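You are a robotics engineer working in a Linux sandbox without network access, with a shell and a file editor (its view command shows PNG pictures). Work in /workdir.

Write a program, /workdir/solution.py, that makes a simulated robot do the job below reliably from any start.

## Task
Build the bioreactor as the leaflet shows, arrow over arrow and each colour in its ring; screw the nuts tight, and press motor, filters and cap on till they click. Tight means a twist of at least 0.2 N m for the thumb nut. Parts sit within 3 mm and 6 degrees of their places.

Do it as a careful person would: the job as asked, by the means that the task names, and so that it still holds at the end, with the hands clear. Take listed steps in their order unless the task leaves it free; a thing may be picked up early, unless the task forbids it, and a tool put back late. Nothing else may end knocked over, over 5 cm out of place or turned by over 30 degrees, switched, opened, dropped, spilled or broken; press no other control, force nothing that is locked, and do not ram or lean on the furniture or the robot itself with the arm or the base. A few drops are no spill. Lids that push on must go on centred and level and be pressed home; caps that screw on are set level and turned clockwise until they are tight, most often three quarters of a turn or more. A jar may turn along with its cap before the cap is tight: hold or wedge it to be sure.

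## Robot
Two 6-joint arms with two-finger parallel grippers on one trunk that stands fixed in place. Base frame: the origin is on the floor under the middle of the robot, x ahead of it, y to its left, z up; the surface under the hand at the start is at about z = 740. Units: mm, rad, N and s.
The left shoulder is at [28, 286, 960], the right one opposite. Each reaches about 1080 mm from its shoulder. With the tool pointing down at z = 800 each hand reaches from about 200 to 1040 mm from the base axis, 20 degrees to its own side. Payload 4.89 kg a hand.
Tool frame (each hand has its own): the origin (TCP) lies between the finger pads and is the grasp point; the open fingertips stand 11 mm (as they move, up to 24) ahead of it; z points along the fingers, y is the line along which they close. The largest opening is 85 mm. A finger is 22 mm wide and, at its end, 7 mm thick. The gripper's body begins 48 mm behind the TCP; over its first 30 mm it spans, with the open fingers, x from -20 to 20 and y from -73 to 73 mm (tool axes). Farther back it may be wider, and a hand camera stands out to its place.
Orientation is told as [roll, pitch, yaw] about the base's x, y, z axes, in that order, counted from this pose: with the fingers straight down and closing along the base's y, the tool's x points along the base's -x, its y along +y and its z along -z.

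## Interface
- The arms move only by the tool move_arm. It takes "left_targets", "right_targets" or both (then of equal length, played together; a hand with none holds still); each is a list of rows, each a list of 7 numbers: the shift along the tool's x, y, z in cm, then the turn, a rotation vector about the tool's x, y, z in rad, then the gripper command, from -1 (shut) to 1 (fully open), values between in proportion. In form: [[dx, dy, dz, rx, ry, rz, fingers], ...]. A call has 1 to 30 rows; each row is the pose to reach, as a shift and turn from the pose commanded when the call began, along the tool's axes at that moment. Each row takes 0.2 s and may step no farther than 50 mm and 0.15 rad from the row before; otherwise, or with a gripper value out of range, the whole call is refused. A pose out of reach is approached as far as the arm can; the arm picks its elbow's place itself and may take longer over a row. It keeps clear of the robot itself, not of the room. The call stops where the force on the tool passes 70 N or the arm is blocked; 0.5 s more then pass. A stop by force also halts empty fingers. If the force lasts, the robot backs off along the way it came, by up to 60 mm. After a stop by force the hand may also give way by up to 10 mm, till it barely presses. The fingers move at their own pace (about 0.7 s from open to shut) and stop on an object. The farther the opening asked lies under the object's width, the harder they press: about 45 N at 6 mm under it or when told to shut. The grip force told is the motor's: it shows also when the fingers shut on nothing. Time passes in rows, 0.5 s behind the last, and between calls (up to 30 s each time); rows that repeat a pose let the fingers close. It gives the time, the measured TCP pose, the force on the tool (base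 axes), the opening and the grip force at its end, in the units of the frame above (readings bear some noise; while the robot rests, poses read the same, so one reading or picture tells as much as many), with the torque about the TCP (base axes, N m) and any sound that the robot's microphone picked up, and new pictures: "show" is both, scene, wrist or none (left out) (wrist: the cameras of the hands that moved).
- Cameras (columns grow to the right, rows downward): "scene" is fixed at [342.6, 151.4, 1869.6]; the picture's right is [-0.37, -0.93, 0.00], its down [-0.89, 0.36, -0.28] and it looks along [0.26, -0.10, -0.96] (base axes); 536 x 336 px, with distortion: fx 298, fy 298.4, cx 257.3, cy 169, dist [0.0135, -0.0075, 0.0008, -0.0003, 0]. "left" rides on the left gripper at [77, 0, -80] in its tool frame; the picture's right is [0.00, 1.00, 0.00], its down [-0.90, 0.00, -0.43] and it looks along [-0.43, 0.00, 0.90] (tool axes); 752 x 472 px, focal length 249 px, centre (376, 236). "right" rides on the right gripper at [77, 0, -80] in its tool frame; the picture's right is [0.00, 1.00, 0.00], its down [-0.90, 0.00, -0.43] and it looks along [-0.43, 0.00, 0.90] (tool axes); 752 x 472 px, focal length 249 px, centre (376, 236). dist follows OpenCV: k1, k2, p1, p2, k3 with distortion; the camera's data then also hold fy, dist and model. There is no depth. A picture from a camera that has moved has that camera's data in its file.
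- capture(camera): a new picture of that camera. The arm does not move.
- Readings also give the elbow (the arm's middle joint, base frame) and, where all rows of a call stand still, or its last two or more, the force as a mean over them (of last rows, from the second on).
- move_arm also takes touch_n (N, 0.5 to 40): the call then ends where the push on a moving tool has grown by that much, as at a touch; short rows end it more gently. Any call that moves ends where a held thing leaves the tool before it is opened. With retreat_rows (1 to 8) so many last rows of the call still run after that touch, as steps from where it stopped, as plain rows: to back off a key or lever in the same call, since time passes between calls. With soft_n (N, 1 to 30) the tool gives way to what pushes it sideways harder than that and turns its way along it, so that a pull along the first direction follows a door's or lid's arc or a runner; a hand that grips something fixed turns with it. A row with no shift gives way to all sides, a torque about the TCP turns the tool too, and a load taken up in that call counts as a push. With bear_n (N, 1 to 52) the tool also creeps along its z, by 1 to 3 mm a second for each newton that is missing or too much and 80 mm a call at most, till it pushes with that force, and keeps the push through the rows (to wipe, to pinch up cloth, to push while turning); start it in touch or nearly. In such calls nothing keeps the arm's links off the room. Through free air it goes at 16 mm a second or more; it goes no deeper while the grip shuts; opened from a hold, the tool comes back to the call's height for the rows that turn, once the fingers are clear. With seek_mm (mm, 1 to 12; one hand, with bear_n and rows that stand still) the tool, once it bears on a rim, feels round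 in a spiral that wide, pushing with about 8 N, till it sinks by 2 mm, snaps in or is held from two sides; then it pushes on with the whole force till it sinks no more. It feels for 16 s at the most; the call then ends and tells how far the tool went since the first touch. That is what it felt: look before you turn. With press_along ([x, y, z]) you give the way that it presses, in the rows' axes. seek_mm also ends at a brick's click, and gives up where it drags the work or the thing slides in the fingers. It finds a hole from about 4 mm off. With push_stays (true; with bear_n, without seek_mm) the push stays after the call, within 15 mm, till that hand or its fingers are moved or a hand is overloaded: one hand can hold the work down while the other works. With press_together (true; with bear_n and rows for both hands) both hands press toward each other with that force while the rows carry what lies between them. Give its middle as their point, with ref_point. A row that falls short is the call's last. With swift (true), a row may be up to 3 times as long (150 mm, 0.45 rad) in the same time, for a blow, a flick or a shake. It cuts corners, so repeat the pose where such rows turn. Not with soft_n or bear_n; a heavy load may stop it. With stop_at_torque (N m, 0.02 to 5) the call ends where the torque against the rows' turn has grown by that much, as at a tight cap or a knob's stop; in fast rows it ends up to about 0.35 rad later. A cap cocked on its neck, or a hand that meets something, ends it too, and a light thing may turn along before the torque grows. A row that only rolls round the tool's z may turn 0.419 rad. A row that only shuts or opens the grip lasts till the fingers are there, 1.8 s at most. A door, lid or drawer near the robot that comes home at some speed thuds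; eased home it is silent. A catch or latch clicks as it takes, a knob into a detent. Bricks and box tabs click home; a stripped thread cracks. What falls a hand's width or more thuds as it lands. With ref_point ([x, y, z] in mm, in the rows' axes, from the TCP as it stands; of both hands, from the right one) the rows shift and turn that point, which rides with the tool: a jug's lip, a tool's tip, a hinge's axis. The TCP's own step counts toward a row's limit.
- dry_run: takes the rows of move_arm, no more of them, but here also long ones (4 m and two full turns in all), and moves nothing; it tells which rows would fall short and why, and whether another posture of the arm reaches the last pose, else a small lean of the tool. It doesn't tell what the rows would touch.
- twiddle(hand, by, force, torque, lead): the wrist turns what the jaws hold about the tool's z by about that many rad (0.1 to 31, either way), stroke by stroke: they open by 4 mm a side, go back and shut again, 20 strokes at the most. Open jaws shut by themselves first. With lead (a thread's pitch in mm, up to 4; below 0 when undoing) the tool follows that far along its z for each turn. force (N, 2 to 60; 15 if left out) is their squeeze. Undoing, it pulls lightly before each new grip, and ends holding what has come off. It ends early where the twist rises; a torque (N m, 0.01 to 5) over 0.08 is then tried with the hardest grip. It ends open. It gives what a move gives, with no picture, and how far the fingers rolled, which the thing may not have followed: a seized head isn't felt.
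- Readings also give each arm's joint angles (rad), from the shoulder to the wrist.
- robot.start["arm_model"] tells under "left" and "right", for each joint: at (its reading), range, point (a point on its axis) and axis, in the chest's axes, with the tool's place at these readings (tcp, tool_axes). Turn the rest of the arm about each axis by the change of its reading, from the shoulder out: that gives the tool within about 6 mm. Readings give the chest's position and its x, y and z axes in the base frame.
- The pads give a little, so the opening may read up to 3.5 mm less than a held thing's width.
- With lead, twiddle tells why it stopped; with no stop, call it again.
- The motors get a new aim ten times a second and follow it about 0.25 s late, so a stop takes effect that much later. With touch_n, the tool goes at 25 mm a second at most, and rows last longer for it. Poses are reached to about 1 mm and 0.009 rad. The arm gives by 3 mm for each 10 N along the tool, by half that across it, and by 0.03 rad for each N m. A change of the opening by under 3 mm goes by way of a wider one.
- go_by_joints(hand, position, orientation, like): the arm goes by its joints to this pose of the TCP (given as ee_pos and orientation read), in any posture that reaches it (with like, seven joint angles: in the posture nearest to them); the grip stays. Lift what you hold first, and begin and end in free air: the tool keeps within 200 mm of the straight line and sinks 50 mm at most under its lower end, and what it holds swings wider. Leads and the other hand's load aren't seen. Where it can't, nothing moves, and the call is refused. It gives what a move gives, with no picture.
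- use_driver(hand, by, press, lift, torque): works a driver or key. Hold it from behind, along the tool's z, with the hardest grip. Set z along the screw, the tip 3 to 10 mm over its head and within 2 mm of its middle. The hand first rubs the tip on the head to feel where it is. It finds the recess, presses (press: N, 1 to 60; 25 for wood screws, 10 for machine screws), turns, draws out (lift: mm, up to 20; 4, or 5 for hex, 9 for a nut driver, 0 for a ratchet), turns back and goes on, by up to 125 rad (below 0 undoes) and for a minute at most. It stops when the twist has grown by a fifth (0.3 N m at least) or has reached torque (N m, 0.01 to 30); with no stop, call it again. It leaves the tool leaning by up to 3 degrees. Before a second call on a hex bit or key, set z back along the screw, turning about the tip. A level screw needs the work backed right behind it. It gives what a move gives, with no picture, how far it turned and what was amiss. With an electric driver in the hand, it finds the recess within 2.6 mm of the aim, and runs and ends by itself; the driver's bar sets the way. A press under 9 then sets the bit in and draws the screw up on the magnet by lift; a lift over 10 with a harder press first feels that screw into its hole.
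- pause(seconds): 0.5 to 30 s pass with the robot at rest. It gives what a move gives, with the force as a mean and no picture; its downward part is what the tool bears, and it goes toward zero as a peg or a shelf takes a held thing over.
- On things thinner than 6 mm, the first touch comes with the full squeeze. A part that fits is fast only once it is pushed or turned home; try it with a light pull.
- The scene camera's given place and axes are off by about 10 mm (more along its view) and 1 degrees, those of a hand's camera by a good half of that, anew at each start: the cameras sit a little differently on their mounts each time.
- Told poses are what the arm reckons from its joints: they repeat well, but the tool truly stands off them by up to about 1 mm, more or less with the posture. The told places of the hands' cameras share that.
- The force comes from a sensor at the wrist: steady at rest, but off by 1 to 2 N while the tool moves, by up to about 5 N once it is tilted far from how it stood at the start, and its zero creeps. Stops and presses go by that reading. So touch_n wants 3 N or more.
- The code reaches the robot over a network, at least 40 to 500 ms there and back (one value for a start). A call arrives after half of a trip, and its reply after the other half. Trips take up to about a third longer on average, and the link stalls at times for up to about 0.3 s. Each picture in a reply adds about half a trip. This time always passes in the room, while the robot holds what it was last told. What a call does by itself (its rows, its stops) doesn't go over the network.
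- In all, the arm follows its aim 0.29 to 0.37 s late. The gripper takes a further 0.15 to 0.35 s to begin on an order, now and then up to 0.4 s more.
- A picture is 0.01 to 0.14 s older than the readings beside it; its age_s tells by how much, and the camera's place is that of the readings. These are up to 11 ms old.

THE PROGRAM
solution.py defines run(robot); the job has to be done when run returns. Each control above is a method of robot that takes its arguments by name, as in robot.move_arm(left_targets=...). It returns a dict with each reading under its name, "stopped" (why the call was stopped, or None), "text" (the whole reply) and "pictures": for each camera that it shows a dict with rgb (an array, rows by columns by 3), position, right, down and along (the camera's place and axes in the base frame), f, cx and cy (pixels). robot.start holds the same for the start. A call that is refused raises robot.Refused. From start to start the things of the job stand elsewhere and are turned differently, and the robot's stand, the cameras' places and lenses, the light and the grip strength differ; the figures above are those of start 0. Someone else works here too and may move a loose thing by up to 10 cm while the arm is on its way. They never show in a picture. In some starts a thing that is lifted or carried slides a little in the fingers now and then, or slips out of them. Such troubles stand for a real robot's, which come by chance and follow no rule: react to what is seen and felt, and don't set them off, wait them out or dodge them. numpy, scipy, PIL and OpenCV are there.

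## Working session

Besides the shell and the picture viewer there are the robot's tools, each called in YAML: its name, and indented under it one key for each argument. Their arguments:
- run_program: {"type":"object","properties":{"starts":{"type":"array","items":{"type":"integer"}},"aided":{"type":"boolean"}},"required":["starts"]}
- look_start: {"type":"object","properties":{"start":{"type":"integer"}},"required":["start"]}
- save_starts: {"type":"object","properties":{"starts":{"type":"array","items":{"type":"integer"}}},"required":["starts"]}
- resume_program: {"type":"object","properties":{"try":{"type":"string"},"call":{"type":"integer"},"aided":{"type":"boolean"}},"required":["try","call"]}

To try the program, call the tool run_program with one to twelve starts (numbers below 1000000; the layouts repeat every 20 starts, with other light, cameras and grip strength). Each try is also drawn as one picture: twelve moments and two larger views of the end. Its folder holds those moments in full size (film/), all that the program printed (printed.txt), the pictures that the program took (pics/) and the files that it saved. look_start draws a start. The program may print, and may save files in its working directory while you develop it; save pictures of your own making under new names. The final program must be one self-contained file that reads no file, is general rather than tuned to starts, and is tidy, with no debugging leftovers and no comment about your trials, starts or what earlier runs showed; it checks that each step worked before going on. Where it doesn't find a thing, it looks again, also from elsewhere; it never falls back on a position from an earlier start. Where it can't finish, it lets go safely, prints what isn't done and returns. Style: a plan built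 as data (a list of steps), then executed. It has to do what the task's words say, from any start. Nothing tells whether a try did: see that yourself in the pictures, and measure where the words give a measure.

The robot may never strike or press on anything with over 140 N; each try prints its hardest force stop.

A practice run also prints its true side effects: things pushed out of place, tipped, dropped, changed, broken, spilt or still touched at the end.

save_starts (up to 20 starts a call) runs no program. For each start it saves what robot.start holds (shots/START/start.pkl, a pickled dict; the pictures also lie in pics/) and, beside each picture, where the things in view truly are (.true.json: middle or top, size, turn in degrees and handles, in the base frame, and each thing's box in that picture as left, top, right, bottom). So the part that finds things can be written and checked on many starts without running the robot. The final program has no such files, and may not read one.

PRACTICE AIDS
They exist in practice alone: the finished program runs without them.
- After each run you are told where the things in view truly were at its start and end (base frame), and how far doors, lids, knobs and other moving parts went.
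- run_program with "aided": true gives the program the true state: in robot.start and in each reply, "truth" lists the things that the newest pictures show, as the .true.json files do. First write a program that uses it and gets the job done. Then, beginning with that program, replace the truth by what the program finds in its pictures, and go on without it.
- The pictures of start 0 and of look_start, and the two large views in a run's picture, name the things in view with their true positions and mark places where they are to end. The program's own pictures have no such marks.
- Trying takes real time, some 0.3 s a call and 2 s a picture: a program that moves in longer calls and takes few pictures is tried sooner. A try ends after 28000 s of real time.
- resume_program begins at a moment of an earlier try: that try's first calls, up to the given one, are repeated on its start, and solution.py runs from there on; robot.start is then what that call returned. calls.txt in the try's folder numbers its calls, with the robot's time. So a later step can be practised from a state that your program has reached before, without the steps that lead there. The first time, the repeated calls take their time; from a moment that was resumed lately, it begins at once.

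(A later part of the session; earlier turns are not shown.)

```bash
cd /workdir && cat src/c_parts.py src/g_plan.py
```

```text
# ----------------------------------------------------------------------------- the parts

TABLE = 740.0
STUDS = [polar(72, a) for a in (90, 215, 325)]
PORTS = {c: polar(38, 60 * k) for k, c in enumerate(("yellow", "purple", "dark", "green", "red", "blue"))}
PORT_BORES = dict(yellow=4.5, purple=4.5, dark=6.6, green=4.5, red=7.6, blue=7.6)
RINGS = dict(green=(126, 48), yellow=(126, 0), blue=(126, -48))
RACK_HOLES = dict(red=(-75, -24), blue=(-25, -24), yellow=(25, -24), green=(75, -24), purple=(75, 24),
                  dark=(20, 24), tan=(-50, 24))
DECK, RACK_TOP = 24.0, 107.0
NUTS = ("nut 1", "nut 2", "nut 3")


def bottle(colour):
    return [Tube(None, 16, 0, 1.4), Tube("label", 16.9, 1.4, 53), Tube(None, 14, 53, 60),
            Tube(colour, 12.2, 60.2, 72.5)]


def probe(colour, r):
    return [Tube("steel", r, 0, 79), Tube(colour, 7.9, 79.2, 109.2), Tube("steel", 4.8, 109.2, 118.3)]


def pipe(colour, length):
    return [Tube("steel", 3, 0, length), Tube(colour, 7.9, length, length + 20),
            Tube("steel", 2.8, length + 20, length + 29.6)]


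def air_filter(colour):
    return [Tube("white", 6, 0, 11.5, 3), Tube(None, 13.6, 11.7, 19.5), Tube(colour, 14, 13.1, 18.7),
            Tube("white", 3, 20.5, 26), Tube(None, 2, 26, 30.5), Tube("white", 1.9, 30.6, 30.6),
            Tube("white", 13.7, 11.8, 11.8), Tube("white", 13.7, 19.5, 19.5)]


def on_leaflet(y, up):
    return up / 2, y, 12 + up * np.sqrt(0.75)


def frame_lines(y0, y1, up0, up1):
    corners = [on_leaflet(*c) for c in ((y0, up0), (y1, up0), (y1, up1), (y0, up1))]
    return [Line("print", corners[k - 1], corners[k]) for k in range(4)]


# Each thing in its own frame, with the origin under its middle. A solid without a colour takes up room but shows no
# edges to go by.
SHAPES = {
    "stand": [Box("slate", -96, 154, -88, 92, 6, DECK), Tube("steel", 62, DECK, 42, 57.5)]
    + [Tube(c, 21.5, DECK, 38, 17.8, *xy) for c, xy in RINGS.items()]
    + [Tube("steel", r, z0, z1, 0, *xy) for xy in STUDS for r, z0, z1 in ((5, DECK, 116), (3, 116, 137))],
    "rack": [Box("white", -108.5, 108.5, -52.5, 52.5, 92, RACK_TOP), Box(None, -107, 107, -51, 51, 0, 92)],
    "leaflet": [Box(None, 3 + 0.577 * z, 175, -209, 209, z - 10, z + 12) for z in range(0, 260, 12)]
    + frame_lines(-166, -71, 9, 77) + frame_lines(-202, 202, 5, 267) + frame_lines(-202, 202, 92, 179),
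    "head plate": [Tube("steel", 84, 0, 8, 18), Tube("steel", 22, 8, 25, 18)]
    + [Tube(c, 10.4, 8, 12, PORT_BORES[c], *xy) for c, xy in PORTS.items()]
    + [Tube("dark", 3.55, 8, 8, 0, *xy) for xy in STUDS],
    "strip": [Box("steel", -80, 80, -15, 15, 0, 9)] + [Tube("steel", 2.3, 9, 12, 0, x) for x in (-55, 0, 55)],
    "vessel": [Tube(None, 54.5, 0, 86, 52), Tube(None, 62, 86, 90, 52), Tube("glass", 62, 90, 90, 52),
               Tube("glass", 54.5, 0, 0)],
    "gasket": [Tube("red", 50, 0, 9, 47), Tube("red", 62, 9, 12, 47)],
    "stirrer": [Tube(None, 16, 0, 13), Tube("steel", 3, 13, 76), Tube("tan", 17.8, 77, 97),
                Tube("tan", 20.9, 97.5, 101.3), Tube("tan", 14.8, 101.3, 117.4), Tube("steel", 4.6, 117.4, 127.3)],
    "temperature probe": probe("yellow", 3), "oxygen probe": probe("blue", 6), "acidity probe": probe("red", 6),
    "condenser": [Tube("steel", 5, 0, 15), Tube("dark", 10.2, 17.3, 28.8), Tube("steel", 10, 28.8, 63),
                  Tube("steel", 2.8, 64, 74.7)],
    "sampling pipe": pipe("purple", 71), "sparger": pipe("green", 83),
    "green bottle": bottle("green"), "yellow bottle": bottle("yellow"), "blue bottle": bottle("blue"),
    "motor": [Tube("steel", 15.8, 0, 11, 5), Tube("dark", 15.8, 11, 45.6), Tube(None, 14, 45.6, 47.6),
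              Tube("dark", 14, 47.6, 47.6), Tube("steel", 3.9, 47.6, 52.5)],
    **{nut: [Tube(None, 7.5, 0, 5), Tube("dark", 13.3, 5, 16, 3.2)] for nut in NUTS},
    "cap": [Tube("purple", 6.2, 0, 11, 3.2), Tube("purple", 7.4, 11, 20.6), Tube(None, 6, 20.6, 22),
            Tube("purple", 6.1, 22.2, 22.2)],
    "exhaust filter": air_filter("dark"), "air filter": air_filter("green"),
}


@lru_cache(maxsize=None)
def part_skin(name):
    return Body(name, SHAPES[name]).skin(12)


# A ring of colour by which a standing thing is found; a weight below zero tells where the colour is not.
Mark = namedtuple("Mark", "colour inner outer x y z weight")


def spot(colour, inner, outer, z, x=0.0, y=0.0):
    """A ring of colour, and its surround that is of another."""
    return [Mark(colour, inner, outer, x, y, z, 1), Mark(colour, outer + 3, outer + 9, x, y, z, -1)]


def seat_depth(name):
    """How far a probe or pipe hangs below its collar."""
    return SHAPES[name][0].z1


RACKED = {"temperature probe": "yellow", "oxygen probe": "blue", "acidity probe": "red",
          "condenser": "dark", "sampling pipe": "purple", "sparger": "green"}
MARKS = {
    "stand": [m for c, xy in RINGS.items() for m in spot(c, 15, 22, 36, *xy)],
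    "rack": [m for n, c in RACKED.items() if c != "dark" for m in spot(c, 0, 8, RACK_TOP + 15, *RACK_HOLES[c])],
    "leaflet": [Mark("dark", inner, outer, *on_leaflet(y, up), weight) for inner, outer, y, up, weight in (
        (0, 16, 30, 33, 1), (0, 9, -155, 25, 0.5), (0, 9, -155, 62, 0.5), (0, 6, -78, 16, 0.5), (0, 6, -78, 70, 0.5),
        (0, 14, -42, 45, -1), (0, 14, 98, 45, -1), (0, 10, -186, 45, -1))],
    "strip": [Mark("glass", 0, 2, x, y, 10, 1 if abs(y) == 15 else -1)
              for x in (-70, -28, 28, 70) for y in (-26, -15, 0, 15, 26)]
    + [Mark("glass", 0, 2, x, 0, 10, 2) for x in (-80, -55, 0, 55, 80)],
    "head plate": [m for c, xy in PORTS.items() for m in spot(c, 4, 10, 12, *xy)],
    "gasket": spot("red", 48, 61, 11),
    "vessel": [Mark("glass", 56, 63, 0, 0, 90, 1), Mark("glass", 66, 72, 0, 0, 90, -0.5),
               Mark("glass", 42, 49, 0, 0, 90, -0.5)],
    "stirrer": spot("tan", 0, 17, 102),
    **{f"{c} bottle": spot(c, 0, 12, 69) for c in RINGS},
    "motor": spot("dark", 5, 15, 40),
    **{nut: spot("dark", 0, 13, 12) for nut in NUTS},
    "cap": spot("purple", 0, 7, 15),
    "air filter": spot("white", 0, 13, 20), "exhaust filter": spot("white", 0, 13, 20),
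}


def fingertip(width):
    """How far the fingertips stand ahead of the TCP at this opening."""
    return np.sqrt(57.15 ** 2 - (width / 2 - 4.9) ** 2) - 32


def gripper(width, pose=None):
    """The fingers and their links in the tool frame, with the pads' clean edges as lines."""
    tip, w = fingertip(width), width / 2
    boxes = [(11, w, w + 7, tip - 37.5, tip), (8, w + 7, w + 14, tip - 40, tip - 6),
             (15, w, w + 22, tip - 50, tip - 38), (15, w + 15, w + 35, tip - 58, tip - 43),
             (20, min(w, 15), w + 14, -60, tip - 48), (11, w + 22, 48 + 0.7 * w, -60, tip - 55),
             (20, 0, 68 + 0.2 * w, -93, -58)]
    lines = [((x, y, tip - 36), (x, y, tip - 6)) for x, y in ((-11, w), (11, w + 1.45), (11, w + 6.65))]
    lines += [((-6, w, tip - 0.2), (6, w, tip - 0.2)), ((11, w + 2, tip - 37.5), (11, w + 6, tip - 37.5)),
              ((11, w + 1, tip - 3.3), (11, w + 6, tip - 3.3))]
    solids = [Box(None, -20, 20, -30, 30, -100, -48)]
    for side in (1, -1):
        solids += [Box(None, -x, x, *sorted((side * y0, side * y1)), z0, z1) for x, y0, y1, z0, z1 in boxes]
        solids += [Line("dark", *(np.array(ends) * [1, side, 1])) for ends in lines]
    return Body("gripper", solids, pose)


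# ----------------------------------------------------------------------------- the plan

class Grip(namedtuple("Grip", "z width depth side roll flats", defaults=(0.0, 0.0, 36))):
    """Where a part is held: the height, the width there, how far below that the fingertips end, the offset from the
    part's axis, how far the fingers lean in toward that axis, and in how many directions they may close."""

    @property
    def span(self):
        """The opening at which the fingers just pass the part on their way straight down."""
        return self.width + 2 * self.depth * np.sin(self.roll)


Step = namedtuple("Step", "action part base seat entry grip", defaults=(None,) * 4)
NUT_GRIP = Grip(10.5, 27, 6)


def port_step(part, grip):
    depth = seat_depth(part)
    return Step("set", part, "head plate", (*PORTS[RACKED[part]], 12 - depth), depth, grip)


# A step: what is done; the part; what it sits on, and where in that thing's frame; how far above its seat it
# begins to engage; where it is gripped.
PLAN = [
    *[Step("set", f"{c} bottle", "stand", (*RINGS[c], DECK), 14, Grip(66, 24.5, 5.5))
      for c in ("yellow", "green", "blue")],
    Step("set", "vessel", "stand", (0, 0, DECK), 18, Grip(87.4, 11.5, 30, side=56.6, roll=0.25)),
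    Step("set", "gasket", "vessel", (0, 0, 81), 9, Grip(10.5, 15, 4, side=54.5)),
    Step("set", "head plate", "stand", (0, 0, 117), 20, Grip(19, 43, 5.5, flats=12)),
    *[Step(action, nut, "head plate", (*xy, 14), 6, NUT_GRIP)
      for nut, xy in zip(NUTS, STUDS) for action in ("set", "screw")],
    Step("tighten", "nuts", grip=NUT_GRIP),
    Step("set", "stirrer", "head plate", (0, 0, -72), 97, Grip(110, 30, 7.5)),
    port_step("temperature probe", Grip(101, 16, 8)),
    port_step("oxygen probe", Grip(101, 16, 8)),
    port_step("acidity probe", Grip(101, 16, 8)),
    port_step("sampling pipe", Grip(84, 16, 7)),
    port_step("sparger", Grip(96, 16, 7)),
    port_step("condenser", Grip(55, 20, 8)),
    Step("click", "motor", "stirrer", (0, 0, 118), 10, Grip(37, 32, 9)),
    Step("click", "cap", "sampling pipe", (0, 0, 91), 10, Grip(17.5, 15, 3.5)),
    Step("click", "air filter", "sparger", (0, 0, 103), 10, Grip(24.5, 6, 2.5)),
    Step("click", "exhaust filter", "condenser", (0, 0, 64), 10, Grip(24.5, 6, 2.5)),
]
STEPS = {step.part: step for step in PLAN if step.action in ("set", "click")}
STEEPEST = dict(set=60, click=24, relay=180)  # degrees between the fingers and the part's axis

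# Tool poses (x, y, z, yaw in degrees) from which the whole table is seen.
SURVEY = dict(left=[(760, 420, 1060, -20), (770, 170, 1060, -90), (520, 150, 1040, 0),
                    (600, 300, 1040, 90), (520, 480, 1040, 10)],
              right=[(520, -170, 1040, 0), (780, -190, 1060, 80), (850, -380, 1030, 150),
                     (790, -430, 1040, 0), (620, -280, 1040, -90), (520, -480, 1040, -15)])


# ----------------------------------------------------------------------------- choosing grasps and ways

PICK_MARGIN, STROKE_MARGIN, RELEASE_MARGIN = 12.0, 8.0, 6.0
FLIGHT = TABLE + 140
ALIKE = np.array([[0.7, 0.7, 0.7, z] for z in (60, 60, 200, 1)])  # how much two tool poses may differ and count as one
GROUNDS = ("rack", "stand", "strip", "head plate")
Transfer = namedtuple("Transfer", "cost hand grasp pick place")
PITCHES = sorted([6, 18, *range(-180, 181, 12)], key=abs)
SPINS = [turn(z=a) for a in np.radians(np.arange(0, 360, 10))]


def raised(pose, by):
    return shift(z=by) @ pose


def grasp_pose(grip, pitch, side=1):
    """The tool in the part's frame; a pitched finger's foremost corner stays where a straight one's tip would be."""
    rise = np.sign(np.cos(pitch)) * (grip.depth * (abs(np.cos(pitch)) - 1) + 11 * abs(np.sin(pitch)))
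    attitude = turn(x=-side * grip.roll) @ turn(y=-pitch) @ DOWN
    return shift(0, side * grip.side, grip.z + rise) @ attitude @ shift(z=grip.depth - fingertip(grip.width))


def off_ground(tool, grip, bodies):
    """The tool pose, raised as far as keeps the fingertips off the table and off what else a part may lie on."""
    tips = [(x, side * (grip.width / 2 + y), fingertip(grip.width))
            for x in (-11, 11) for y in (1, 12) for side in (1, -1)]
    lifts = np.arange(0, 24, 0.5)
    points = (carry(tool, tips) + lifts[:, None, None] * UP).reshape(-1, 3)
    gaps = np.min([points[:, 2] - TABLE] + [body.gap(points) for body in bodies if body.name in GROUNDS], 0)
    return raised(tool, lifts[np.argmax(gaps.reshape(len(lifts), -1).min(1) > 1.5)])


def purchase(body, grip, grasp):
    """How many mm of the part's flank lie between the pads; 0 where the fingers would run into the part."""
    own = body.at(np.eye(4))
    line = np.outer(np.arange(0.5, body.high[2]), UP) + [0, np.sign(grasp[1, 3]) * grip.side, 0]
    x, _, z = carry(inverse(grasp), line).T
    line = line[(abs(x) < 11) & (z < fingertip(grip.width) - 1.5 * abs(grasp[0, 2]))]
    flank, bulge = (np.min([own.gap(line + [0, side * (grip.width / 2 + out), 0]) for side in (1, -1)], 0) < 0.3
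                    for out in (-1, 1.5))
    skin = carry(grasp, hand_skin(round(grip.width + 6)))
    skin = skin[np.all((skin > own.low - 1) & (skin < own.high + 1), 1)]
    return 0 if bulge.any() or np.any(own.gap(skin) < 0.5) else flank.sum()


def clamped(held, grip, grasp):
    """A part's pose in the tool frame, once the pads have centred it and squared it up."""
    centre, axis = carry(held, [0, np.sign(grasp[1, 3]) * grip.side, grip.z]), held[:3, 2]
    squared = unit(axis * [1, 0, 1] + [0, grasp[2, 1], 0])
    return shift(centre[0], 0, centre[2]) @ turn(*np.cross(axis, squared)) @ shift(*-centre) @ held


def lift_height(body):
    return 15 + seat_depth(body.name) if body.name in RACKED and lean(body.pose) < 0.7 else 25


def downward(tool):
    return tool[2, 2] < -0.45


def stance_cost(hand, tool, width, lift, bodies):
    """How awkward it is to come down to a tool pose, and to rise from it by lift; infinite where it can't be done."""
    if not downward(tool):
        return np.inf
    postures = [hand.posture(raised(tool, z)) for z in (0, lift)]
    spare = min(p.spare for p in postures)
    if spare < 4:
        return np.inf
    gaps = hand.gaps(tool, width, bodies)
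    for z in (15, 40) if gaps.min() > 0.5 else ():
        gaps = np.minimum(gaps, hand.gaps(raised(tool, z), width, bodies))
    if gaps.min() <= 0.5:
        return np.inf
    mishaps = sum(np.linalg.norm((tool - other) / ALIKE) < 1 for other in hand.mishaps)
    if mishaps > 3:
        return np.inf
    cost = 12 * np.exp(-gaps / 4).sum() + 4 * np.exp(-spare / 25) + 0.25 * abs(postures[0].roll) + 10 * (1 + tool[2, 2])
    return cost + 6 * max(mishaps - 1, 0)


def grasp_choices(body, grip, pitch, bodies):
    """Grasps of this pitch, each with the poses that the part may be taken to have, as it is round or not."""
    for side in (1, -1) if grip.side else (1,):
        grasp = grasp_pose(grip, pitch, side)
        if not body.round:
            yield from ((turn(z=2 * np.pi * (k + 0.5) / grip.flats) @ grasp, [body.pose]) for k in range(grip.flats))
        elif lean(body.pose) < 0.1:
            yield grasp, [body.pose @ spin for spin in SPINS]
        else:
            level = body.pose @ turn(z=np.arctan2(body.pose[2, 1], body.pose[2, 0]))
            for start in (level @ spin for spin in SPINS[::2]):
                if downward(start @ grasp) and abs(start[2, 1]) < 0.35:
                    deeper = [shift(z=-z * np.sign(np.cos(pitch))) @ grasp for z in (0, 4, 8, 12)]
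                    cleared = [inverse(start) @ off_ground(start @ tool, grip, bodies) for tool in deeper]
                    yield max(cleared, key=lambda tool: min(purchase(body, grip, tool), 9)), [start]


def plan_transfer(hands, body, goal, step, bodies):
    """The best way for one hand to take a part and bring it to a goal pose, or None."""
    grip, best = step.grip, Transfer(np.inf, *[None] * 4)
    goals = [goal @ spin for spin in SPINS if abs((goal @ spin)[2, 1]) < 0.1] if body.round else [goal]
    for pitch in np.radians([p for p in PITCHES if abs(p) <= STEEPEST[step.action]]):
        surcharge = 6 * abs(pitch) + (pitch != 0) + 2 * (pitch < 0)
        ends = [end for end in goals if downward(end @ grasp_pose(grip, pitch))]
        if best.cost < 2 * surcharge + 4 or not ends:
            continue
        for (grasp, starts), hand in product(grasp_choices(body, grip, pitch, bodies), hands):
            picks = [start @ grasp for start in starts]
            cost, pick = min(((stance_cost(hand, tool, grip.span + PICK_MARGIN, lift_height(body), bodies)
                               + 40 * abs(tool[2, 1] - grasp[2, 1]), tool) for tool in picks), key=first)
            hold = purchase(body, grip, grasp) if np.isfinite(cost) else 0
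            if hold > 2 and cost + surcharge + 20 / hold < best.cost:
                places = [end @ grasp for end in ends]
                more, place = min(((stance_cost(hand, tool, grip.span + RELEASE_MARGIN, step.entry + 25, bodies), tool)
                                   for tool in places), key=first)
                best = min(best, Transfer(cost + more + surcharge + 20 / hold, hand, grasp, pick, place), key=first)
    return best if best.hand else None


def plan_stance(hands, nut, grip, bodies):
    """The hand and the grasp that turn a nut best, upright if they can, and the tool pose in mid-stroke."""
    ways = []
    for pitch in np.radians([0, 12, 18, 24]):
        grasp = grasp_pose(grip, pitch)
        for hand in hands:
            costs = [stance_cost(hand, nut @ spin @ grasp, grip.width + STROKE_MARGIN, 20, bodies) for spin in SPINS]
            costs = np.max([np.roll(costs, k) for k in range(-4, 5)], 0)
            tool = nut @ SPINS[costs.argmin()] @ grasp
            ways.append(Transfer(costs.min() + 30 * pitch, hand, grasp, tool, tool))
    return min((w for w in ways if np.isfinite(w.cost)), key=first, default=None)


def spare_grips(step):
    """Grips all along a slim part, for when it has only to be moved; on its thickest stretches first."""
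    if max(solid.r for solid in SHAPES[step.part]) > 30:
        return [step.grip]
    solids = sorted((s for s in SHAPES[step.part] if s.colour and s.r > 2.9 and s.z1 - s.z0 > 5), key=lambda s: -s.r)
    return [Grip(z, 2 * s.r, 6) for s in solids for z in np.linspace(s.z1, s.z0, int((s.z1 - s.z0) / 16) + 3)[1:-1]]


def plan_relay(hands, body, goal, step, stands, places, bodies):
    """A way to set a part down from where it can go on: upright in one of the stands, or else on its side."""
    def ways(start, rest):
        for grip in spare_grips(step):
            relay = step._replace(action="relay", entry=lift_height(body.at(rest)) - 15, grip=grip)
            way = plan_transfer(hands, start, rest, relay, bodies)
            if way:
                yield relay, way

    stands = [pose for pose in stands if plan_transfer(hands, body.at(pose), goal, step, bodies)]
    for rest in stands:
        for found in ways(body, rest):
            return found
    tilt = lean(body.pose) if lean(body.pose) < 2 else max(lean(body.pose) - np.pi / 2, 1.2)
    side = turn(y=tilt) @ shift(z=-body.high[2] / 2)
    side = raised(side, -carry(side, part_skin(body.name))[:, 2].min())
    for rest in (place @ turn(z=yaw) @ side for place in places for yaw in np.radians([180, 120, -120, 60, -60, 0])):
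        onward = body.at(rest)
        if plan_transfer(hands, onward, goal, step, bodies) or any(any(ways(onward, pose)) for pose in stands[:1]):
            for found in ways(body, rest):
                return found
    raise Trouble(f"no hand can bring the {step.part} to its place")


def within_reach(hand, tool):
    """The tool pose, drawn in toward the shoulder as far as it takes to reach it."""
    inward = unit((hand.shoulder - tool[:3, 3]) * [1, 1, 0])
    for _ in range(40):
        if hand.posture(tool).spare > 3:
            break
        tool = shift(*(5 * inward)) @ tool
    return tool


def plan_route(hand, goal, bodies):
    """Two poses by way of which the hand gets to the goal: up, across as low as is safe, and down."""
    start, width = hand.pose, max(hand.width, hand.opening)
    skin = hand_skin(round(width))
    if hand.load:
        skin = np.vstack([skin, carry(hand.load.pose, part_skin(hand.load.name))])
    low = max(start[2, 3], goal[2, 3])
    if np.linalg.norm((goal - start)[:2, 3]) > 60:
        low = max(low, *(FLIGHT - (skin @ tool[2, :3]).min() for tool in (start, goal)))
    routes = []
    for z in low + np.arange(0, 260, 20):
        corners = [start, *(within_reach(hand, raised(tool, z - tool[2, 3])) for tool in (start, goal)), goal]
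        margin = np.inf
        for leg in (1, 0, 2):
            between, length, angle = hand.glide(*corners[leg:leg + 2])
            for share in np.linspace(0, 1, int(length / 20 + angle / 0.15) + 2) if margin > -30 else ():
                tool = between(share)
                wanted = 20 if leg == 1 else min(3, np.linalg.norm((tool - corners[3 * (leg // 2)])[:2, 3]) - 3)
                margin = min(margin, hand.gaps(tool, width, bodies, hand.load).min() - wanted)
        routes.append((margin, corners[1:3]))
        if margin >= 0:
            break
    margin, corners = max(routes, key=first)
    if margin < -16:
        raise Trouble("there is no clear way")
    return corners
```

```bash
cd /workdir && cat src/h_build.py | head -280
```

```text
# ----------------------------------------------------------------------------- building

SURE = 0.45
ATTEMPTS = 8
TIGHT = 0.3
NUT_SINK = 2.0  # how far the fingers hold a nut below where it first stands on its stud
BULKY = ("stand", "rack", "leaflet", "head plate")
LANDMARKS = ("stand", "rack", "head plate", "gasket", "blue bottle")
TUMBLERS = [name for name in STEPS if name != "vessel"]

# How far a fit may shift and turn a body along each axis.
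NEAR = np.array([2, 2, 0.01, 1e-5, 1e-5, 0.02])
CLOSE = np.array([3, 3, 0.01, 1e-5, 1e-5, 0.03])

# How a part may sit in the fingers: as gripped, slid down, or swung as well. For each, by how much it has to fit the
# picture better to be believed, the fit's freedom, and the slides and swings from which the fit begins.
HOLDS = [(0.0, np.array([0.15, 0.3, 0.15, 0.002, 0.002, 0.03]), (0,), (0,)),
         (0.06, np.array([0.15, 0.3, 3, 0.01, 0.002, 0.02]), (0, 3, 6, 9, 12), (0,)),
         (0.3, np.array([0.15, 0.3, 3, 0.02, 0.1, 0.02]), (0, 3, 6, 9, 12), (0, -0.1, 0.1))]


def note(*words):
    print(*words)


class Builder:
    """Carries out the plan, step by step, and checks each step."""

    def __init__(self, robot):
        self.hands = [Hand(robot, "right"), Hand(robot, "left")]
        self.scene = Scene()
        self.built, self.origin = ["stand"], None

    # ---- getting about

    def park(self, hand):
        if np.linalg.norm((hand.pose - hand.parking)[:3, 3]) > 30:
            hand.opening = OPEN
            self.go(hand, hand.parking)

    def travel(self, hand, goal, **options):
        """Brings the hand to a pose by a clear way, with the other hand parked."""
        self.park(next(other for other in self.hands if other is not hand))
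        self.go(hand, goal, **options)

    def go(self, hand, goal, **options):
        hand.goal = goal
        for _ in range(2):
            obstacles = self.scene.but(hand.load.name) if hand.load else self.scene.but()
            stop = hand.move(*plan_route(hand, goal, obstacles), goal, **options)
            off = inverse(goal) @ hand.pose
            if stop:
                raise Trouble(f"the {hand.name} arm was stopped on its way: {stop}")
            if np.linalg.norm(off[:3, 3]) < 8 and np.linalg.norm(rotvec(off)) < 0.06:
                return
        raise Trouble(f"the {hand.name} arm fell short")

    # ---- looking

    def tour(self, variant=0):
        """Views of the whole table; each variant sees it from other places."""
        views = []
        for hand in self.hands:
            hand.opening = OPEN
            for x, y, z, yaw in SURVEY[hand.name]:
                goal = tool_pose((x + 35 * variant, y - 40 * hand.side * variant, z), np.radians(yaw - 25 * variant))
                self.travel(hand, within_reach(hand, goal), show="wrist")
                views.append(hand.view())
        return views

    def calibrate(self, views):
        """Finds how both cameras sit on the hands, from the fingers and from things that both of them see."""
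        for hand in self.hands:
            prepare_camera([view for view in views if view.camera is hand.camera])
        mosaic = Mosaic(views)
        found = [self.scene.find_standing(name, mosaic) for name in LANDMARKS]
        landmarks = [body for trust, body in found if trust > 0.3]
        fit(landmarks, views, landmarks, reaches=(6, 4, 3, 2, 1.5), calibrate=True)

    def survey(self):
        """Finds everything on the table, anew or for the first time; looks again from elsewhere for what is missing."""
        scene, views = self.scene, [hand.view() for hand in self.hands]
        stand = scene.bodies.get("stand")
        for variant in range(3):
            views += self.tour(variant)
            if variant == 0 and stand is None:
                self.calibrate(views)
            elif variant == 0:
                self.confirm(views)
            self.locate([name for name in SHAPES if name not in scene.bodies], views)
            for name in TUMBLERS:
                if name not in scene.bodies:
                    self.search(name, views)
            self.sort_filters(views)
            if all(name in scene.bodies for name in SHAPES if name != "strip"):
                break
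        if "stand" not in scene.bodies:
            if stand:
                scene.bodies["stand"] = stand
            raise Trouble("the stand is nowhere to be seen")
        if stand:
            self.move_assembly(scene["stand"].pose @ inverse(stand.pose), but="stand")
        else:
            scene.spread = np.percentile([body.place for body in scene.but("leaflet")], [0, 100], 0)

    def confirm(self, views):
        """Keeps the loose things that the views show where they were, and forgets the others."""
        scene = self.scene
        for body in scene.but(*self.built[1:]):
            freedom = FREE / 4 if lean(body.pose) > 0.1 else NEAR
            trust, found = scene.best(body.name, [body.pose], views, freedom, slack=np.inf)
            note("confirm", body.name, round(trust, 2), found and (found.place - body.place).round(1))
            del scene.bodies[body.name]
            if trust > SURE:
                scene.add(found, views)

    def locate(self, names, views):
        """Looks for these things in their seats, in the rack, and standing anywhere on the table."""
        scene, plain, masked = self.scene, Mosaic(views), None
        for name in names:
            found = [(0.0, None)]
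            if name in STEPS and STEPS[name].base in self.built:
                seats = [raised(self.goal(STEPS[name]), z) for z in np.arange(-6, STEPS[name].entry + 4, 6)[:6]]
                found.append(scene.best(name, seats, views, FREE / 8, enough=1, slack=np.inf))
            if name in RACKED and "rack" in scene.bodies:
                trust, body = scene.best(name, [self.rack_hole(name)], views, NEAR, slack=np.inf)
                found.append((trust + 0.15, body))
            elif name in BULKY:
                trust, body = scene.find_standing(name, plain)
                found.append((trust + 0.15 * (name == "leaflet"), body))
            elif name in MARKS:
                masked = masked or Mosaic(views, [body for body in scene.but(name) if body.name in BULKY])
                trust, body = scene.find_standing(name, masked)
                found.append((trust - 0.1 * (name in TUMBLERS), body))
            trust, body = max(found, key=first)
            note("locate", name, [round(t, 2) for t, _ in found[1:]], body and body.place.round(1), body and round(np.degrees(lean(body.pose))))
            if trust > SURE:
                scene.add(body, views)

    def inspect(self, point):
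        """Close views of a place from all round."""
        hand, views = max(self.hands, key=lambda h: h.side * point[1]), []
        hand.opening = OPEN
        for yaw in hand.posture(tool_pose(point)).bearing + np.radians([-135, -45, 45, 135]):
            tool = within_reach(hand, tool_pose(point + 75 * UP, yaw))
            while hand.gaps(tool, OPEN, self.scene.but()).min() < 15 and tool[2, 3] < TABLE + 400:
                tool = within_reach(hand, raised(tool, 15))
            self.travel(hand, tool, show="wrist")
            views.append(hand.view())
        return views

    def search(self, name, views):
        """Looks closely at the likeliest places for a part that has fallen, however it lies."""
        scene = self.scene
        if name == "head plate":
            found = [scene.find_standing(name, Mosaic(views), range(0, 150, 12))]
        else:
            found = [scene.find_fallen(name, seed, views) for seed in scene.seeds(name, views)]
        for promise, guess in sorted(found, key=first, reverse=True)[:2]:
            note("search", name, round(promise, 2), guess and guess.place.round(1), guess and round(np.degrees(lean(guess.pose))))
            if promise > 0.3:
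                close = self.inspect(guess.middle)
                trust, body = scene.best(name, [guess.pose], close, FREE / 2)
                if guess.round:
                    anew = scene.find_fallen(name, carry(guess.pose, heart(name)), close)
                    trust, body = max(anew, (trust - 0.08, body), key=first)
                if body and np.linalg.norm(body.place - guess.place) < 4:
                    trust = max(trust, (trust + promise) / 2)  # the hand's shadow dulls a part in close views
                note("  close", round(trust, 2), body and body.place.round(1), body and round(np.degrees(lean(body.pose))))
                if trust > SURE:
                    return scene.add(body, close)

    def sort_filters(self, views):
        """The two filters are alike but for their rims: the greener one is the air filter."""
        scene, names = self.scene, ("air filter", "exhaust filter")
        if all(name in scene.bodies and name not in self.built for name in names):
            green = [colour_support(scene[names[0]].at(scene[name].pose), views, scene.but(name), ["green"])
                     for name in names]
            if green[1] > green[0]:
                first_pose, second_pose = (scene[name].pose for name in names)
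                scene[names[0]].pose, scene[names[1]].pose = second_pose, first_pose
                scene.witnesses.update(zip(names, [scene.witnesses[name] for name in names[::-1]]))

    def goal(self, step):
        return self.scene[step.base].pose @ shift(*step.seat)

    def rack_hole(self, name):
        return self.scene["rack"].pose @ shift(*RACK_HOLES[RACKED[name]], RACK_TOP - seat_depth(name))

    def move_assembly(self, change, but=None):
        for name in self.built:
            if name != but:
                self.scene[name].pose = change @ self.scene[name].pose

    def refit(self, body, view, freedom):
        """The body as a close view shows it, with its trust; a view that hides it tells nothing against it."""
        body, others = body.at(body.pose), self.scene.but(body.name)
        tilted = lean(body.pose) > 0.1
        views = [view] + (self.scene.witnesses.get(body.name, []) if tilted else [])
        fit([body], views, others, FREE / 4 if tilted else freedom, (5, 3, 2, 1.5))
        trust, count = edge_support(body, [view], others)
        note("  refit", body.name, round(trust, 2), count, (body.place - self.scene[body.name].place).round(2), round(heading(body.pose) - heading(self.scene[body.name].pose), 4))
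        return body, trust if count > 12 else 1.0

    def track(self, base, view, follow=True):
        """Finds the assembly in a close view; follows it, and then the thing that the next part sits on."""
        scene = self.scene
        anchor = "head plate" if "head plate" in self.built else "stand"
        body, trust = self.refit(scene[anchor], view, CLOSE)
        if trust < 0.3:
            raise Trouble(f"the {anchor} is not where it was")
        if follow:
            self.move_assembly(body.pose @ inverse(scene[anchor].pose))
        if base != anchor:
            scene.bodies[base] = self.refit(scene[base], view, NEAR / 2)[0]

    # ---- taking a part

    def pick(self, step, way):
        hand, grip, scene = way.hand, step.grip, self.scene
        body = scene[step.part].at(way.pick @ inverse(way.grasp))
        hand.opening = grip.span + PICK_MARGIN
        top = carry(body.pose, part_skin(body.name))[:, 2].max()
        above = top - carry(way.pick, [0, 0, fingertip(grip.width)])[2] + 12
        self.travel(hand, within_reach(hand, raised(way.pick, above + 20)), show="wrist")
        for heights in ((above, 0), (0,)):
            body, trust = self.refit(body, hand.view(), CLOSE)
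            if trust < 0.28:
                raise Trouble(f"the {body.name} is not where it was")
            tool = off_ground(body.pose @ way.grasp, grip, scene.but(body.name))
            if np.linalg.norm((tool - hand.pose)[:3, 3]) > 1.2:
                show = "wrist" if heights[0] else "none"
                if hand.move(*[raised(tool, z) for z in heights], step=5, touch_n=5, show=show):
                    if lean(body.pose) < 0.1 or hand.pose[2, 3] > tool[2, 3] + 2.5:
                        raise Trouble(f"the fingers met something at the {body.name}")
                    hand.move(raised(hand.pose, 2))
                    break
        self.origin, held = (grip, body.pose), inverse(hand.pose) @ body.pose
        hand.grip(0)
        if abs(hand.width - grip.width) > 4:
            raise Trouble(f"the fingers missed the {body.name}")
        hand.load, hand.load_width = body.at(clamped(held, grip, way.grasp)), hand.width
        hand.move(raised(hand.pose, lift_height(body)), step=12)

    # ---- putting it in its place

    def look_at_load(self, hand, grip, view):
        """Corrects the pose of the part between the fingers to the one that fits a view best."""
        tool, body = hand.pose, hand.load.at(hand.pose @ hand.load.pose)
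        pivot = tool_pose(carry(tool, [0, 0, fingertip(grip.width) - grip.depth]), np.arctan2(-tool[0, 1], tool[1, 1]))
        others, fits = self.scene.but(body.name), []
        for handicap, freedom, slides, swings in HOLDS:
            for slide, swing in product(slides, swings):
                slid = body.at(pivot @ shift(z=slide) @ turn(y=swing) @ inverse(pivot) @ body.pose)
                loose = [3 * abs(tool[2, 0]) * (handicap > 0), 0, 0, 0, 0, 0]
                fit([slid], [view], others, freedom + loose, (5, 3, 2, 1.5), pivot)
                fits.append((edge_support(slid, [view], others)[0] - handicap, slid.pose))
        note("  in hand", *[f"| {s:.2f} {(inverse(tool) @ (p - body.pose))[:3, 3].round(1)} {(1000 * rotvec(inverse(tool) @ p @ inverse(body.pose) @ tool)).round()}" for s, p in (fits[0], max(fits[1:6], key=first), max(fits[6:], key=first))])
        body.pose = max(fits, key=first)[1]
        self.scene.bodies[body.name], hand.load = body, body.at(inverse(tool) @ body.pose)

    def aim(self, hand, step, seat):
        """From a view of the held part over its seat, the tool pose that seats it."""
        view = hand.view()
        self.look_at_load(hand, step.grip, view)
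        self.track(step.base, view, follow=step.part not in BULKY)
        return self.scene[step.base].pose @ seat @ inverse(hand.load.pose)

    def lower(self, hand, tool, entry, beyond=5):
        """Lowers the tool until it touches, setting it right just before the entry. Gives its height over the seat."""
        heights = [hand.pose[2, 3] - tool[2, 3]]
        while heights[-1] > -beyond:
            careful = heights[-1] < 8 or entry - 4 < heights[-1] < entry + 8
            heights.append(heights[-1] - (1.2 if careful else 4))
        heights = np.array(heights[1:])
        for leg in np.split(heights, [np.sum(heights > entry + 4), np.sum(heights > entry + 1.5)]):
            if hand.move(*[raised(tool, z) for z in leg], step=6, touch_n=5):
                break
        note("  lowered", (hand.pose - tool)[:3, 3].round(2), rotvec(hand.pose @ inverse(tool)).round(3))
        return hand.pose[2, 3] - tool[2, 3]
```

```bash
cd /workdir && cat src/h_build.py | tail -n +281
```

```text
    def insert(self, hand, step, seat):
        """Lowers the held part into its seat; where it lands on a rim, feels for the way in, and looks again."""
        tool = self.scene[step.base].pose @ seat @ inverse(hand.load.pose)
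        self.travel(hand, raised(tool, step.entry + 16), show="wrist")
        hand.heard, slack = "", 5 if step.action == "click" else 2.5
        for attempt in range(3):
            tool = self.aim(hand, step, seat)
            hand.move(raised(tool, step.entry + 7), step=5, show="wrist")
            tool = self.aim(hand, step, seat)
            left = self.lower(hand, tool, step.entry)
            if left > slack and not hand.clicked:
                if hand.load.round:
                    hand.press(8, seek_mm=3 + attempt)
                else:
                    hand.wiggle(2.5, 1.3 + 0.5 * attempt)
                    hand.wiggle(6, 0.7)
                left = hand.pose[2, 3] - tool[2, 3]
                note("  sought", (hand.pose - tool)[:3, 3].round(2))
            if left < slack or hand.clicked:
                return
            hand.move(raised(hand.pose, step.entry + 16 - left), step=8, show="wrist")
        raise Trouble(f"the {step.part} does not go in")

    def click(self, hand, step):
        for force in (8, 14, 20, 26):
            if not hand.clicked:
                hand.press(force, rows=5)
        if not hand.clicked:
            raise Trouble(f"the {step.part} did not click")

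    def release(self, hand, grip):
        """Opens the fingers a little, if they hold anything, and lifts them clear."""
        hand.load = None
        if hand.width > hand.opening + 1:
            hand.grip(hand.width + grip.span - grip.width + RELEASE_MARGIN)
        hand.move(within_reach(hand, raised(hand.pose, 55)), step=15, show="wrist")

    def put_down(self, hand, grip, pose):
        """Sets the held part down in a pose on the table or in the rack."""
        body = hand.load.at(pose)
        lift = lift_height(body)
        self.travel(hand, raised(pose @ inverse(hand.load.pose), lift + 5), show="wrist")
        self.look_at_load(hand, grip, hand.view())
        tool = pose @ inverse(hand.load.pose)
        hand.move(raised(tool, lift - 5), step=5)
        if self.lower(hand, tool, lift - 15, beyond=15) > 20 and body.name in RACKED:
            hand.press(8, seek_mm=4)
        self.scene[body.name].pose = hand.pose @ hand.load.pose

    # ---- the nuts

    def approach(self, step):
        """Puts the open fingers around a nut that stands on its stud."""
        others = self.scene.but(step.part)
        way = plan_stance(self.hands, self.goal(step) @ shift(z=-NUT_SINK), step.grip, others)
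        if way is None:
            raise Trouble(f"no hand can reach the {step.part}")
        note("stance", step.part, way.hand.name, round(way.cost, 1), "pitch", round(np.degrees(lean(way.grasp @ DOWN))))
        hand, stance = way.hand, inverse(self.scene[step.base].pose) @ way.place
        hand.opening = step.grip.width + STROKE_MARGIN
        self.travel(hand, raised(self.scene[step.base].pose @ stance, 22), show="wrist")
        self.track(step.base, hand.view())
        if hand.move(self.scene[step.base].pose @ stance, step=5, touch_n=5):
            raise Trouble(f"the fingers met something at the {step.part}")
        return way

    def wind(self, way, step, angle, opening, pace, torque, **options):
        """Turns a nut clockwise by an angle, stroke by stroke. Gives how far it went, and whether the torque ended it.

        Two strokes that end under strain end it too: the nut then holds all that the fingers can give.
        """
        hand, others, wide = way.hand, self.scene.but(step.part), step.grip.width + STROKE_MARGIN
        centre = self.goal(step)[:3, 3] - NUT_SINK * UP
        longest = 1.8 if lean(way.grasp @ DOWN) > 0.05 else 6.0

        def stance(swing=0.0):
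            return shift(*centre) @ turn(z=heading(hand.pose @ inverse(way.grasp)) - swing) @ way.grasp

        def room(sense):
            for swing in np.arange(0.1, longest + 0.15, 0.1):
                tool = stance(sense * swing)
                if hand.posture(tool).spare < 6 or hand.gaps(tool, wide, others).min() < 1.5:
                    break
            return swing - 0.1

        turned, strained = 0.0, 0
        while turned < angle - 0.1:
            wanted = min(angle - turned, 29 * pace)
            if room(1) < min(wanted, 2.5):
                if hand.width < wide - 2:
                    hand.grip(wide)
                hand.twist(-min(room(-1), angle - turned - room(1) + 0.2), 0.4, centre, (stance() - hand.pose)[2, 3])
            for _ in range(2):
                if hand.width > wide - 2 and np.linalg.norm((stance() - hand.pose)[:2, 3]) > 1:
                    hand.move(stance())
            if room(1) < 0.2:
                raise Trouble(f"there is no room to turn the {step.part}")
            if hand.opening != opening:
                hand.grip(opening)
            if abs(hand.width - step.grip.width) > 2 or hand.reading("grip_force") < 2:
                raise Trouble(f"the fingers missed the {step.part}")
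            roll, growth = hand.posture(hand.pose).roll, np.clip(torque - hand.reading("torque")[2], 0.1, torque + 0.03)
            stop = hand.twist(min(room(1), wanted), pace, centre, stop_at_torque=float(growth), **options)
            if hand.reading("torque")[2] > 0.67 * torque:
                strained += 1
            else:
                turned += max(roll - hand.posture(hand.pose).roll, 0.1)
            if "torque" in (stop or "") or strained == 2:
                return turned, True
            if stop and "left the tool" not in stop:
                raise Trouble(f"turning the {step.part} was stopped: {stop}")
        return turned, False

    def screw(self, step):
        """Starts a nut on its thread and runs it down, lightly held, to just over the plate."""
        way, light = self.approach(step), step.grip.width - 3.1
        turned = self.wind(way, step, 8, light, 0.4, 0.14, bear_n=3)[0]
        turned += self.wind(way, step, 34 - turned, light, 0.4, 0.14)[0]
        note("  run down", turned)
        self.release(way.hand, step.grip)
        self.scene[step.part].pose = self.goal(step) @ shift(z=-step.entry)

    def draw_up(self, step):
        """Tightens one nut with the hardest grip. Gives how far it turned."""
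        way = self.approach(step)
        turned, tight = self.wind(way, step, 50, 0, 0.12, TIGHT, bear_n=3)
        note("  tightened", step.part, turned, tight)
        self.release(way.hand, step.grip)
        if not tight:
            raise Trouble(f"the {step.part} does not get tight")
        return turned

    def tighten(self):
        """Draws the nuts up in turn, until none of them gives much any more."""
        firm = 0
        for name in 4 * NUTS[::-1]:
            firm = firm + 1 if self.draw_up(STEPS[name]) < 0.6 else 1
            if firm == len(NUTS):
                return

    # ---- the steps

    def seated(self, step):
        """Whether a part that needs no click lies in its place already."""
        offset = inverse(self.goal(step)) @ self.scene[step.part].pose
        keyed = self.scene[step.part].round or abs(heading(offset)) < 0.1
        home = lean(offset) < 0.1 and np.hypot(*offset[:2, 3]) < 2.5 and offset[2, 3] < 2.5
        return step.action != "click" and keyed and home

    def relay(self, step):
        """Sets a part that lies badly down in a handier way."""
        scene, places = self.scene, self.scene.open_places(step.part)
        stands = [self.rack_hole(step.part)] if step.part in RACKED else places
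        others = scene.but(step.part)
        relay, way = plan_relay(self.hands, scene[step.part], self.goal(step), step, stands, places, others)
        note("relay", step.part, way.hand.name, round(way.cost, 1), "pitch", round(np.degrees(lean(way.grasp @ DOWN))), relay.grip, (way.place @ inverse(way.grasp))[:3, 2:].T.round(2).tolist())
        self.pick(relay, way)
        self.put_down(way.hand, relay.grip, way.place @ inverse(way.grasp))
        self.release(way.hand, relay.grip)

    def check(self, step, seat, view):
        """Makes sure, in a view from just above, that the part has stayed in its seat."""
        scene = self.scene
        self.track(step.base, view)
        scene[step.part].pose = scene[step.base].pose @ seat
        body, trust = self.refit(scene[step.part], view, NEAR)
        if trust < 0.3 or np.linalg.norm(body.place - scene[step.part].place) > 3.5:
            raise Trouble(f"the {step.part} is not in its place")
        scene.bodies[step.part] = body

    def mount(self, step):
        scene = self.scene
        way = plan_transfer(self.hands, scene[step.part], self.goal(step), step, scene.but(step.part))
        if way is None:
            self.relay(step)
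            raise Trouble(f"the {step.part} had to be set down first")
        note("step", step.part, way.hand.name, round(way.cost, 1), "pitch", round(np.degrees(lean(way.grasp @ DOWN))))
        seat = inverse(scene[step.base].pose) @ way.place @ inverse(way.grasp)
        if step.part in BULKY:  # it will hide its seat, so the hand looks at that beforehand
            way.hand.opening = OPEN
            self.travel(way.hand, raised(way.place, step.entry + 7), show="wrist")
            self.track(step.base, way.hand.view())
        self.pick(step, way)
        self.insert(way.hand, step, seat)
        if step.action == "click":
            self.click(way.hand, step)
        self.release(way.hand, step.grip)
        scene[step.part].pose = scene[step.base].pose @ seat
        if step.action != "click":
            self.check(step, seat, way.hand.view())

    def do(self, step):
        if step.action == "tighten":
            return self.tighten()
        if step.action == "screw":
            return self.screw(step)
        if step.part not in self.scene.bodies:
            raise Trouble(f"the {step.part} is nowhere to be seen")
        if not self.seated(step):
            self.mount(step)
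        self.built.append(step.part)

    def let_go(self, hand, grip):
        """Puts what the hand still holds back where it was taken, or else straight down, and lifts the hand clear."""
        try:
            if hand.load:
                self.put_down(hand, *self.origin)
        except Trouble as trouble:
            print("While letting go:", trouble)
            if hand.load:
                height = carry(hand.pose @ hand.load.pose, part_skin(hand.load.name))[:, 2].min() - TABLE
                hand.load = None
                hand.move(raised(hand.pose, -height), step=4, touch_n=5)
        if hand.pose[2, 3] < TABLE + 280 or hand.opening == 0:
            self.release(hand, grip)

    def attempt(self, step):
        """Does a step; after any trouble lets go, looks at everything anew and tries again, in time in another way."""
        for hand in self.hands:
            hand.mishaps = []
        for attempt in range(ATTEMPTS):
            try:
                if attempt or not self.scene.bodies:
                    self.survey()
                self.do(step)
                return True
            except Trouble as trouble:
                print(f"{step.part}: {trouble}")
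                for hand in self.hands:
                    hand.mishaps = hand.mishaps[-3:] + [hand.goal]
                    self.let_go(hand, step.grip)
                if step.part not in self.built:
                    self.scene.bodies.pop(step.part, None)
        return False


def run(robot):
    builder, steps = Builder(robot), list(PLAN)
    try:
        while steps and builder.attempt(steps[0]):
            steps.pop(0)
        for hand in builder.hands:
            builder.park(hand)
    except Trouble as trouble:
        print(trouble)
    if steps:
        print("Not done:", ", ".join(f"{step.action} {step.part}" for step in steps))
    else:
        print("The bioreactor is built.")
```

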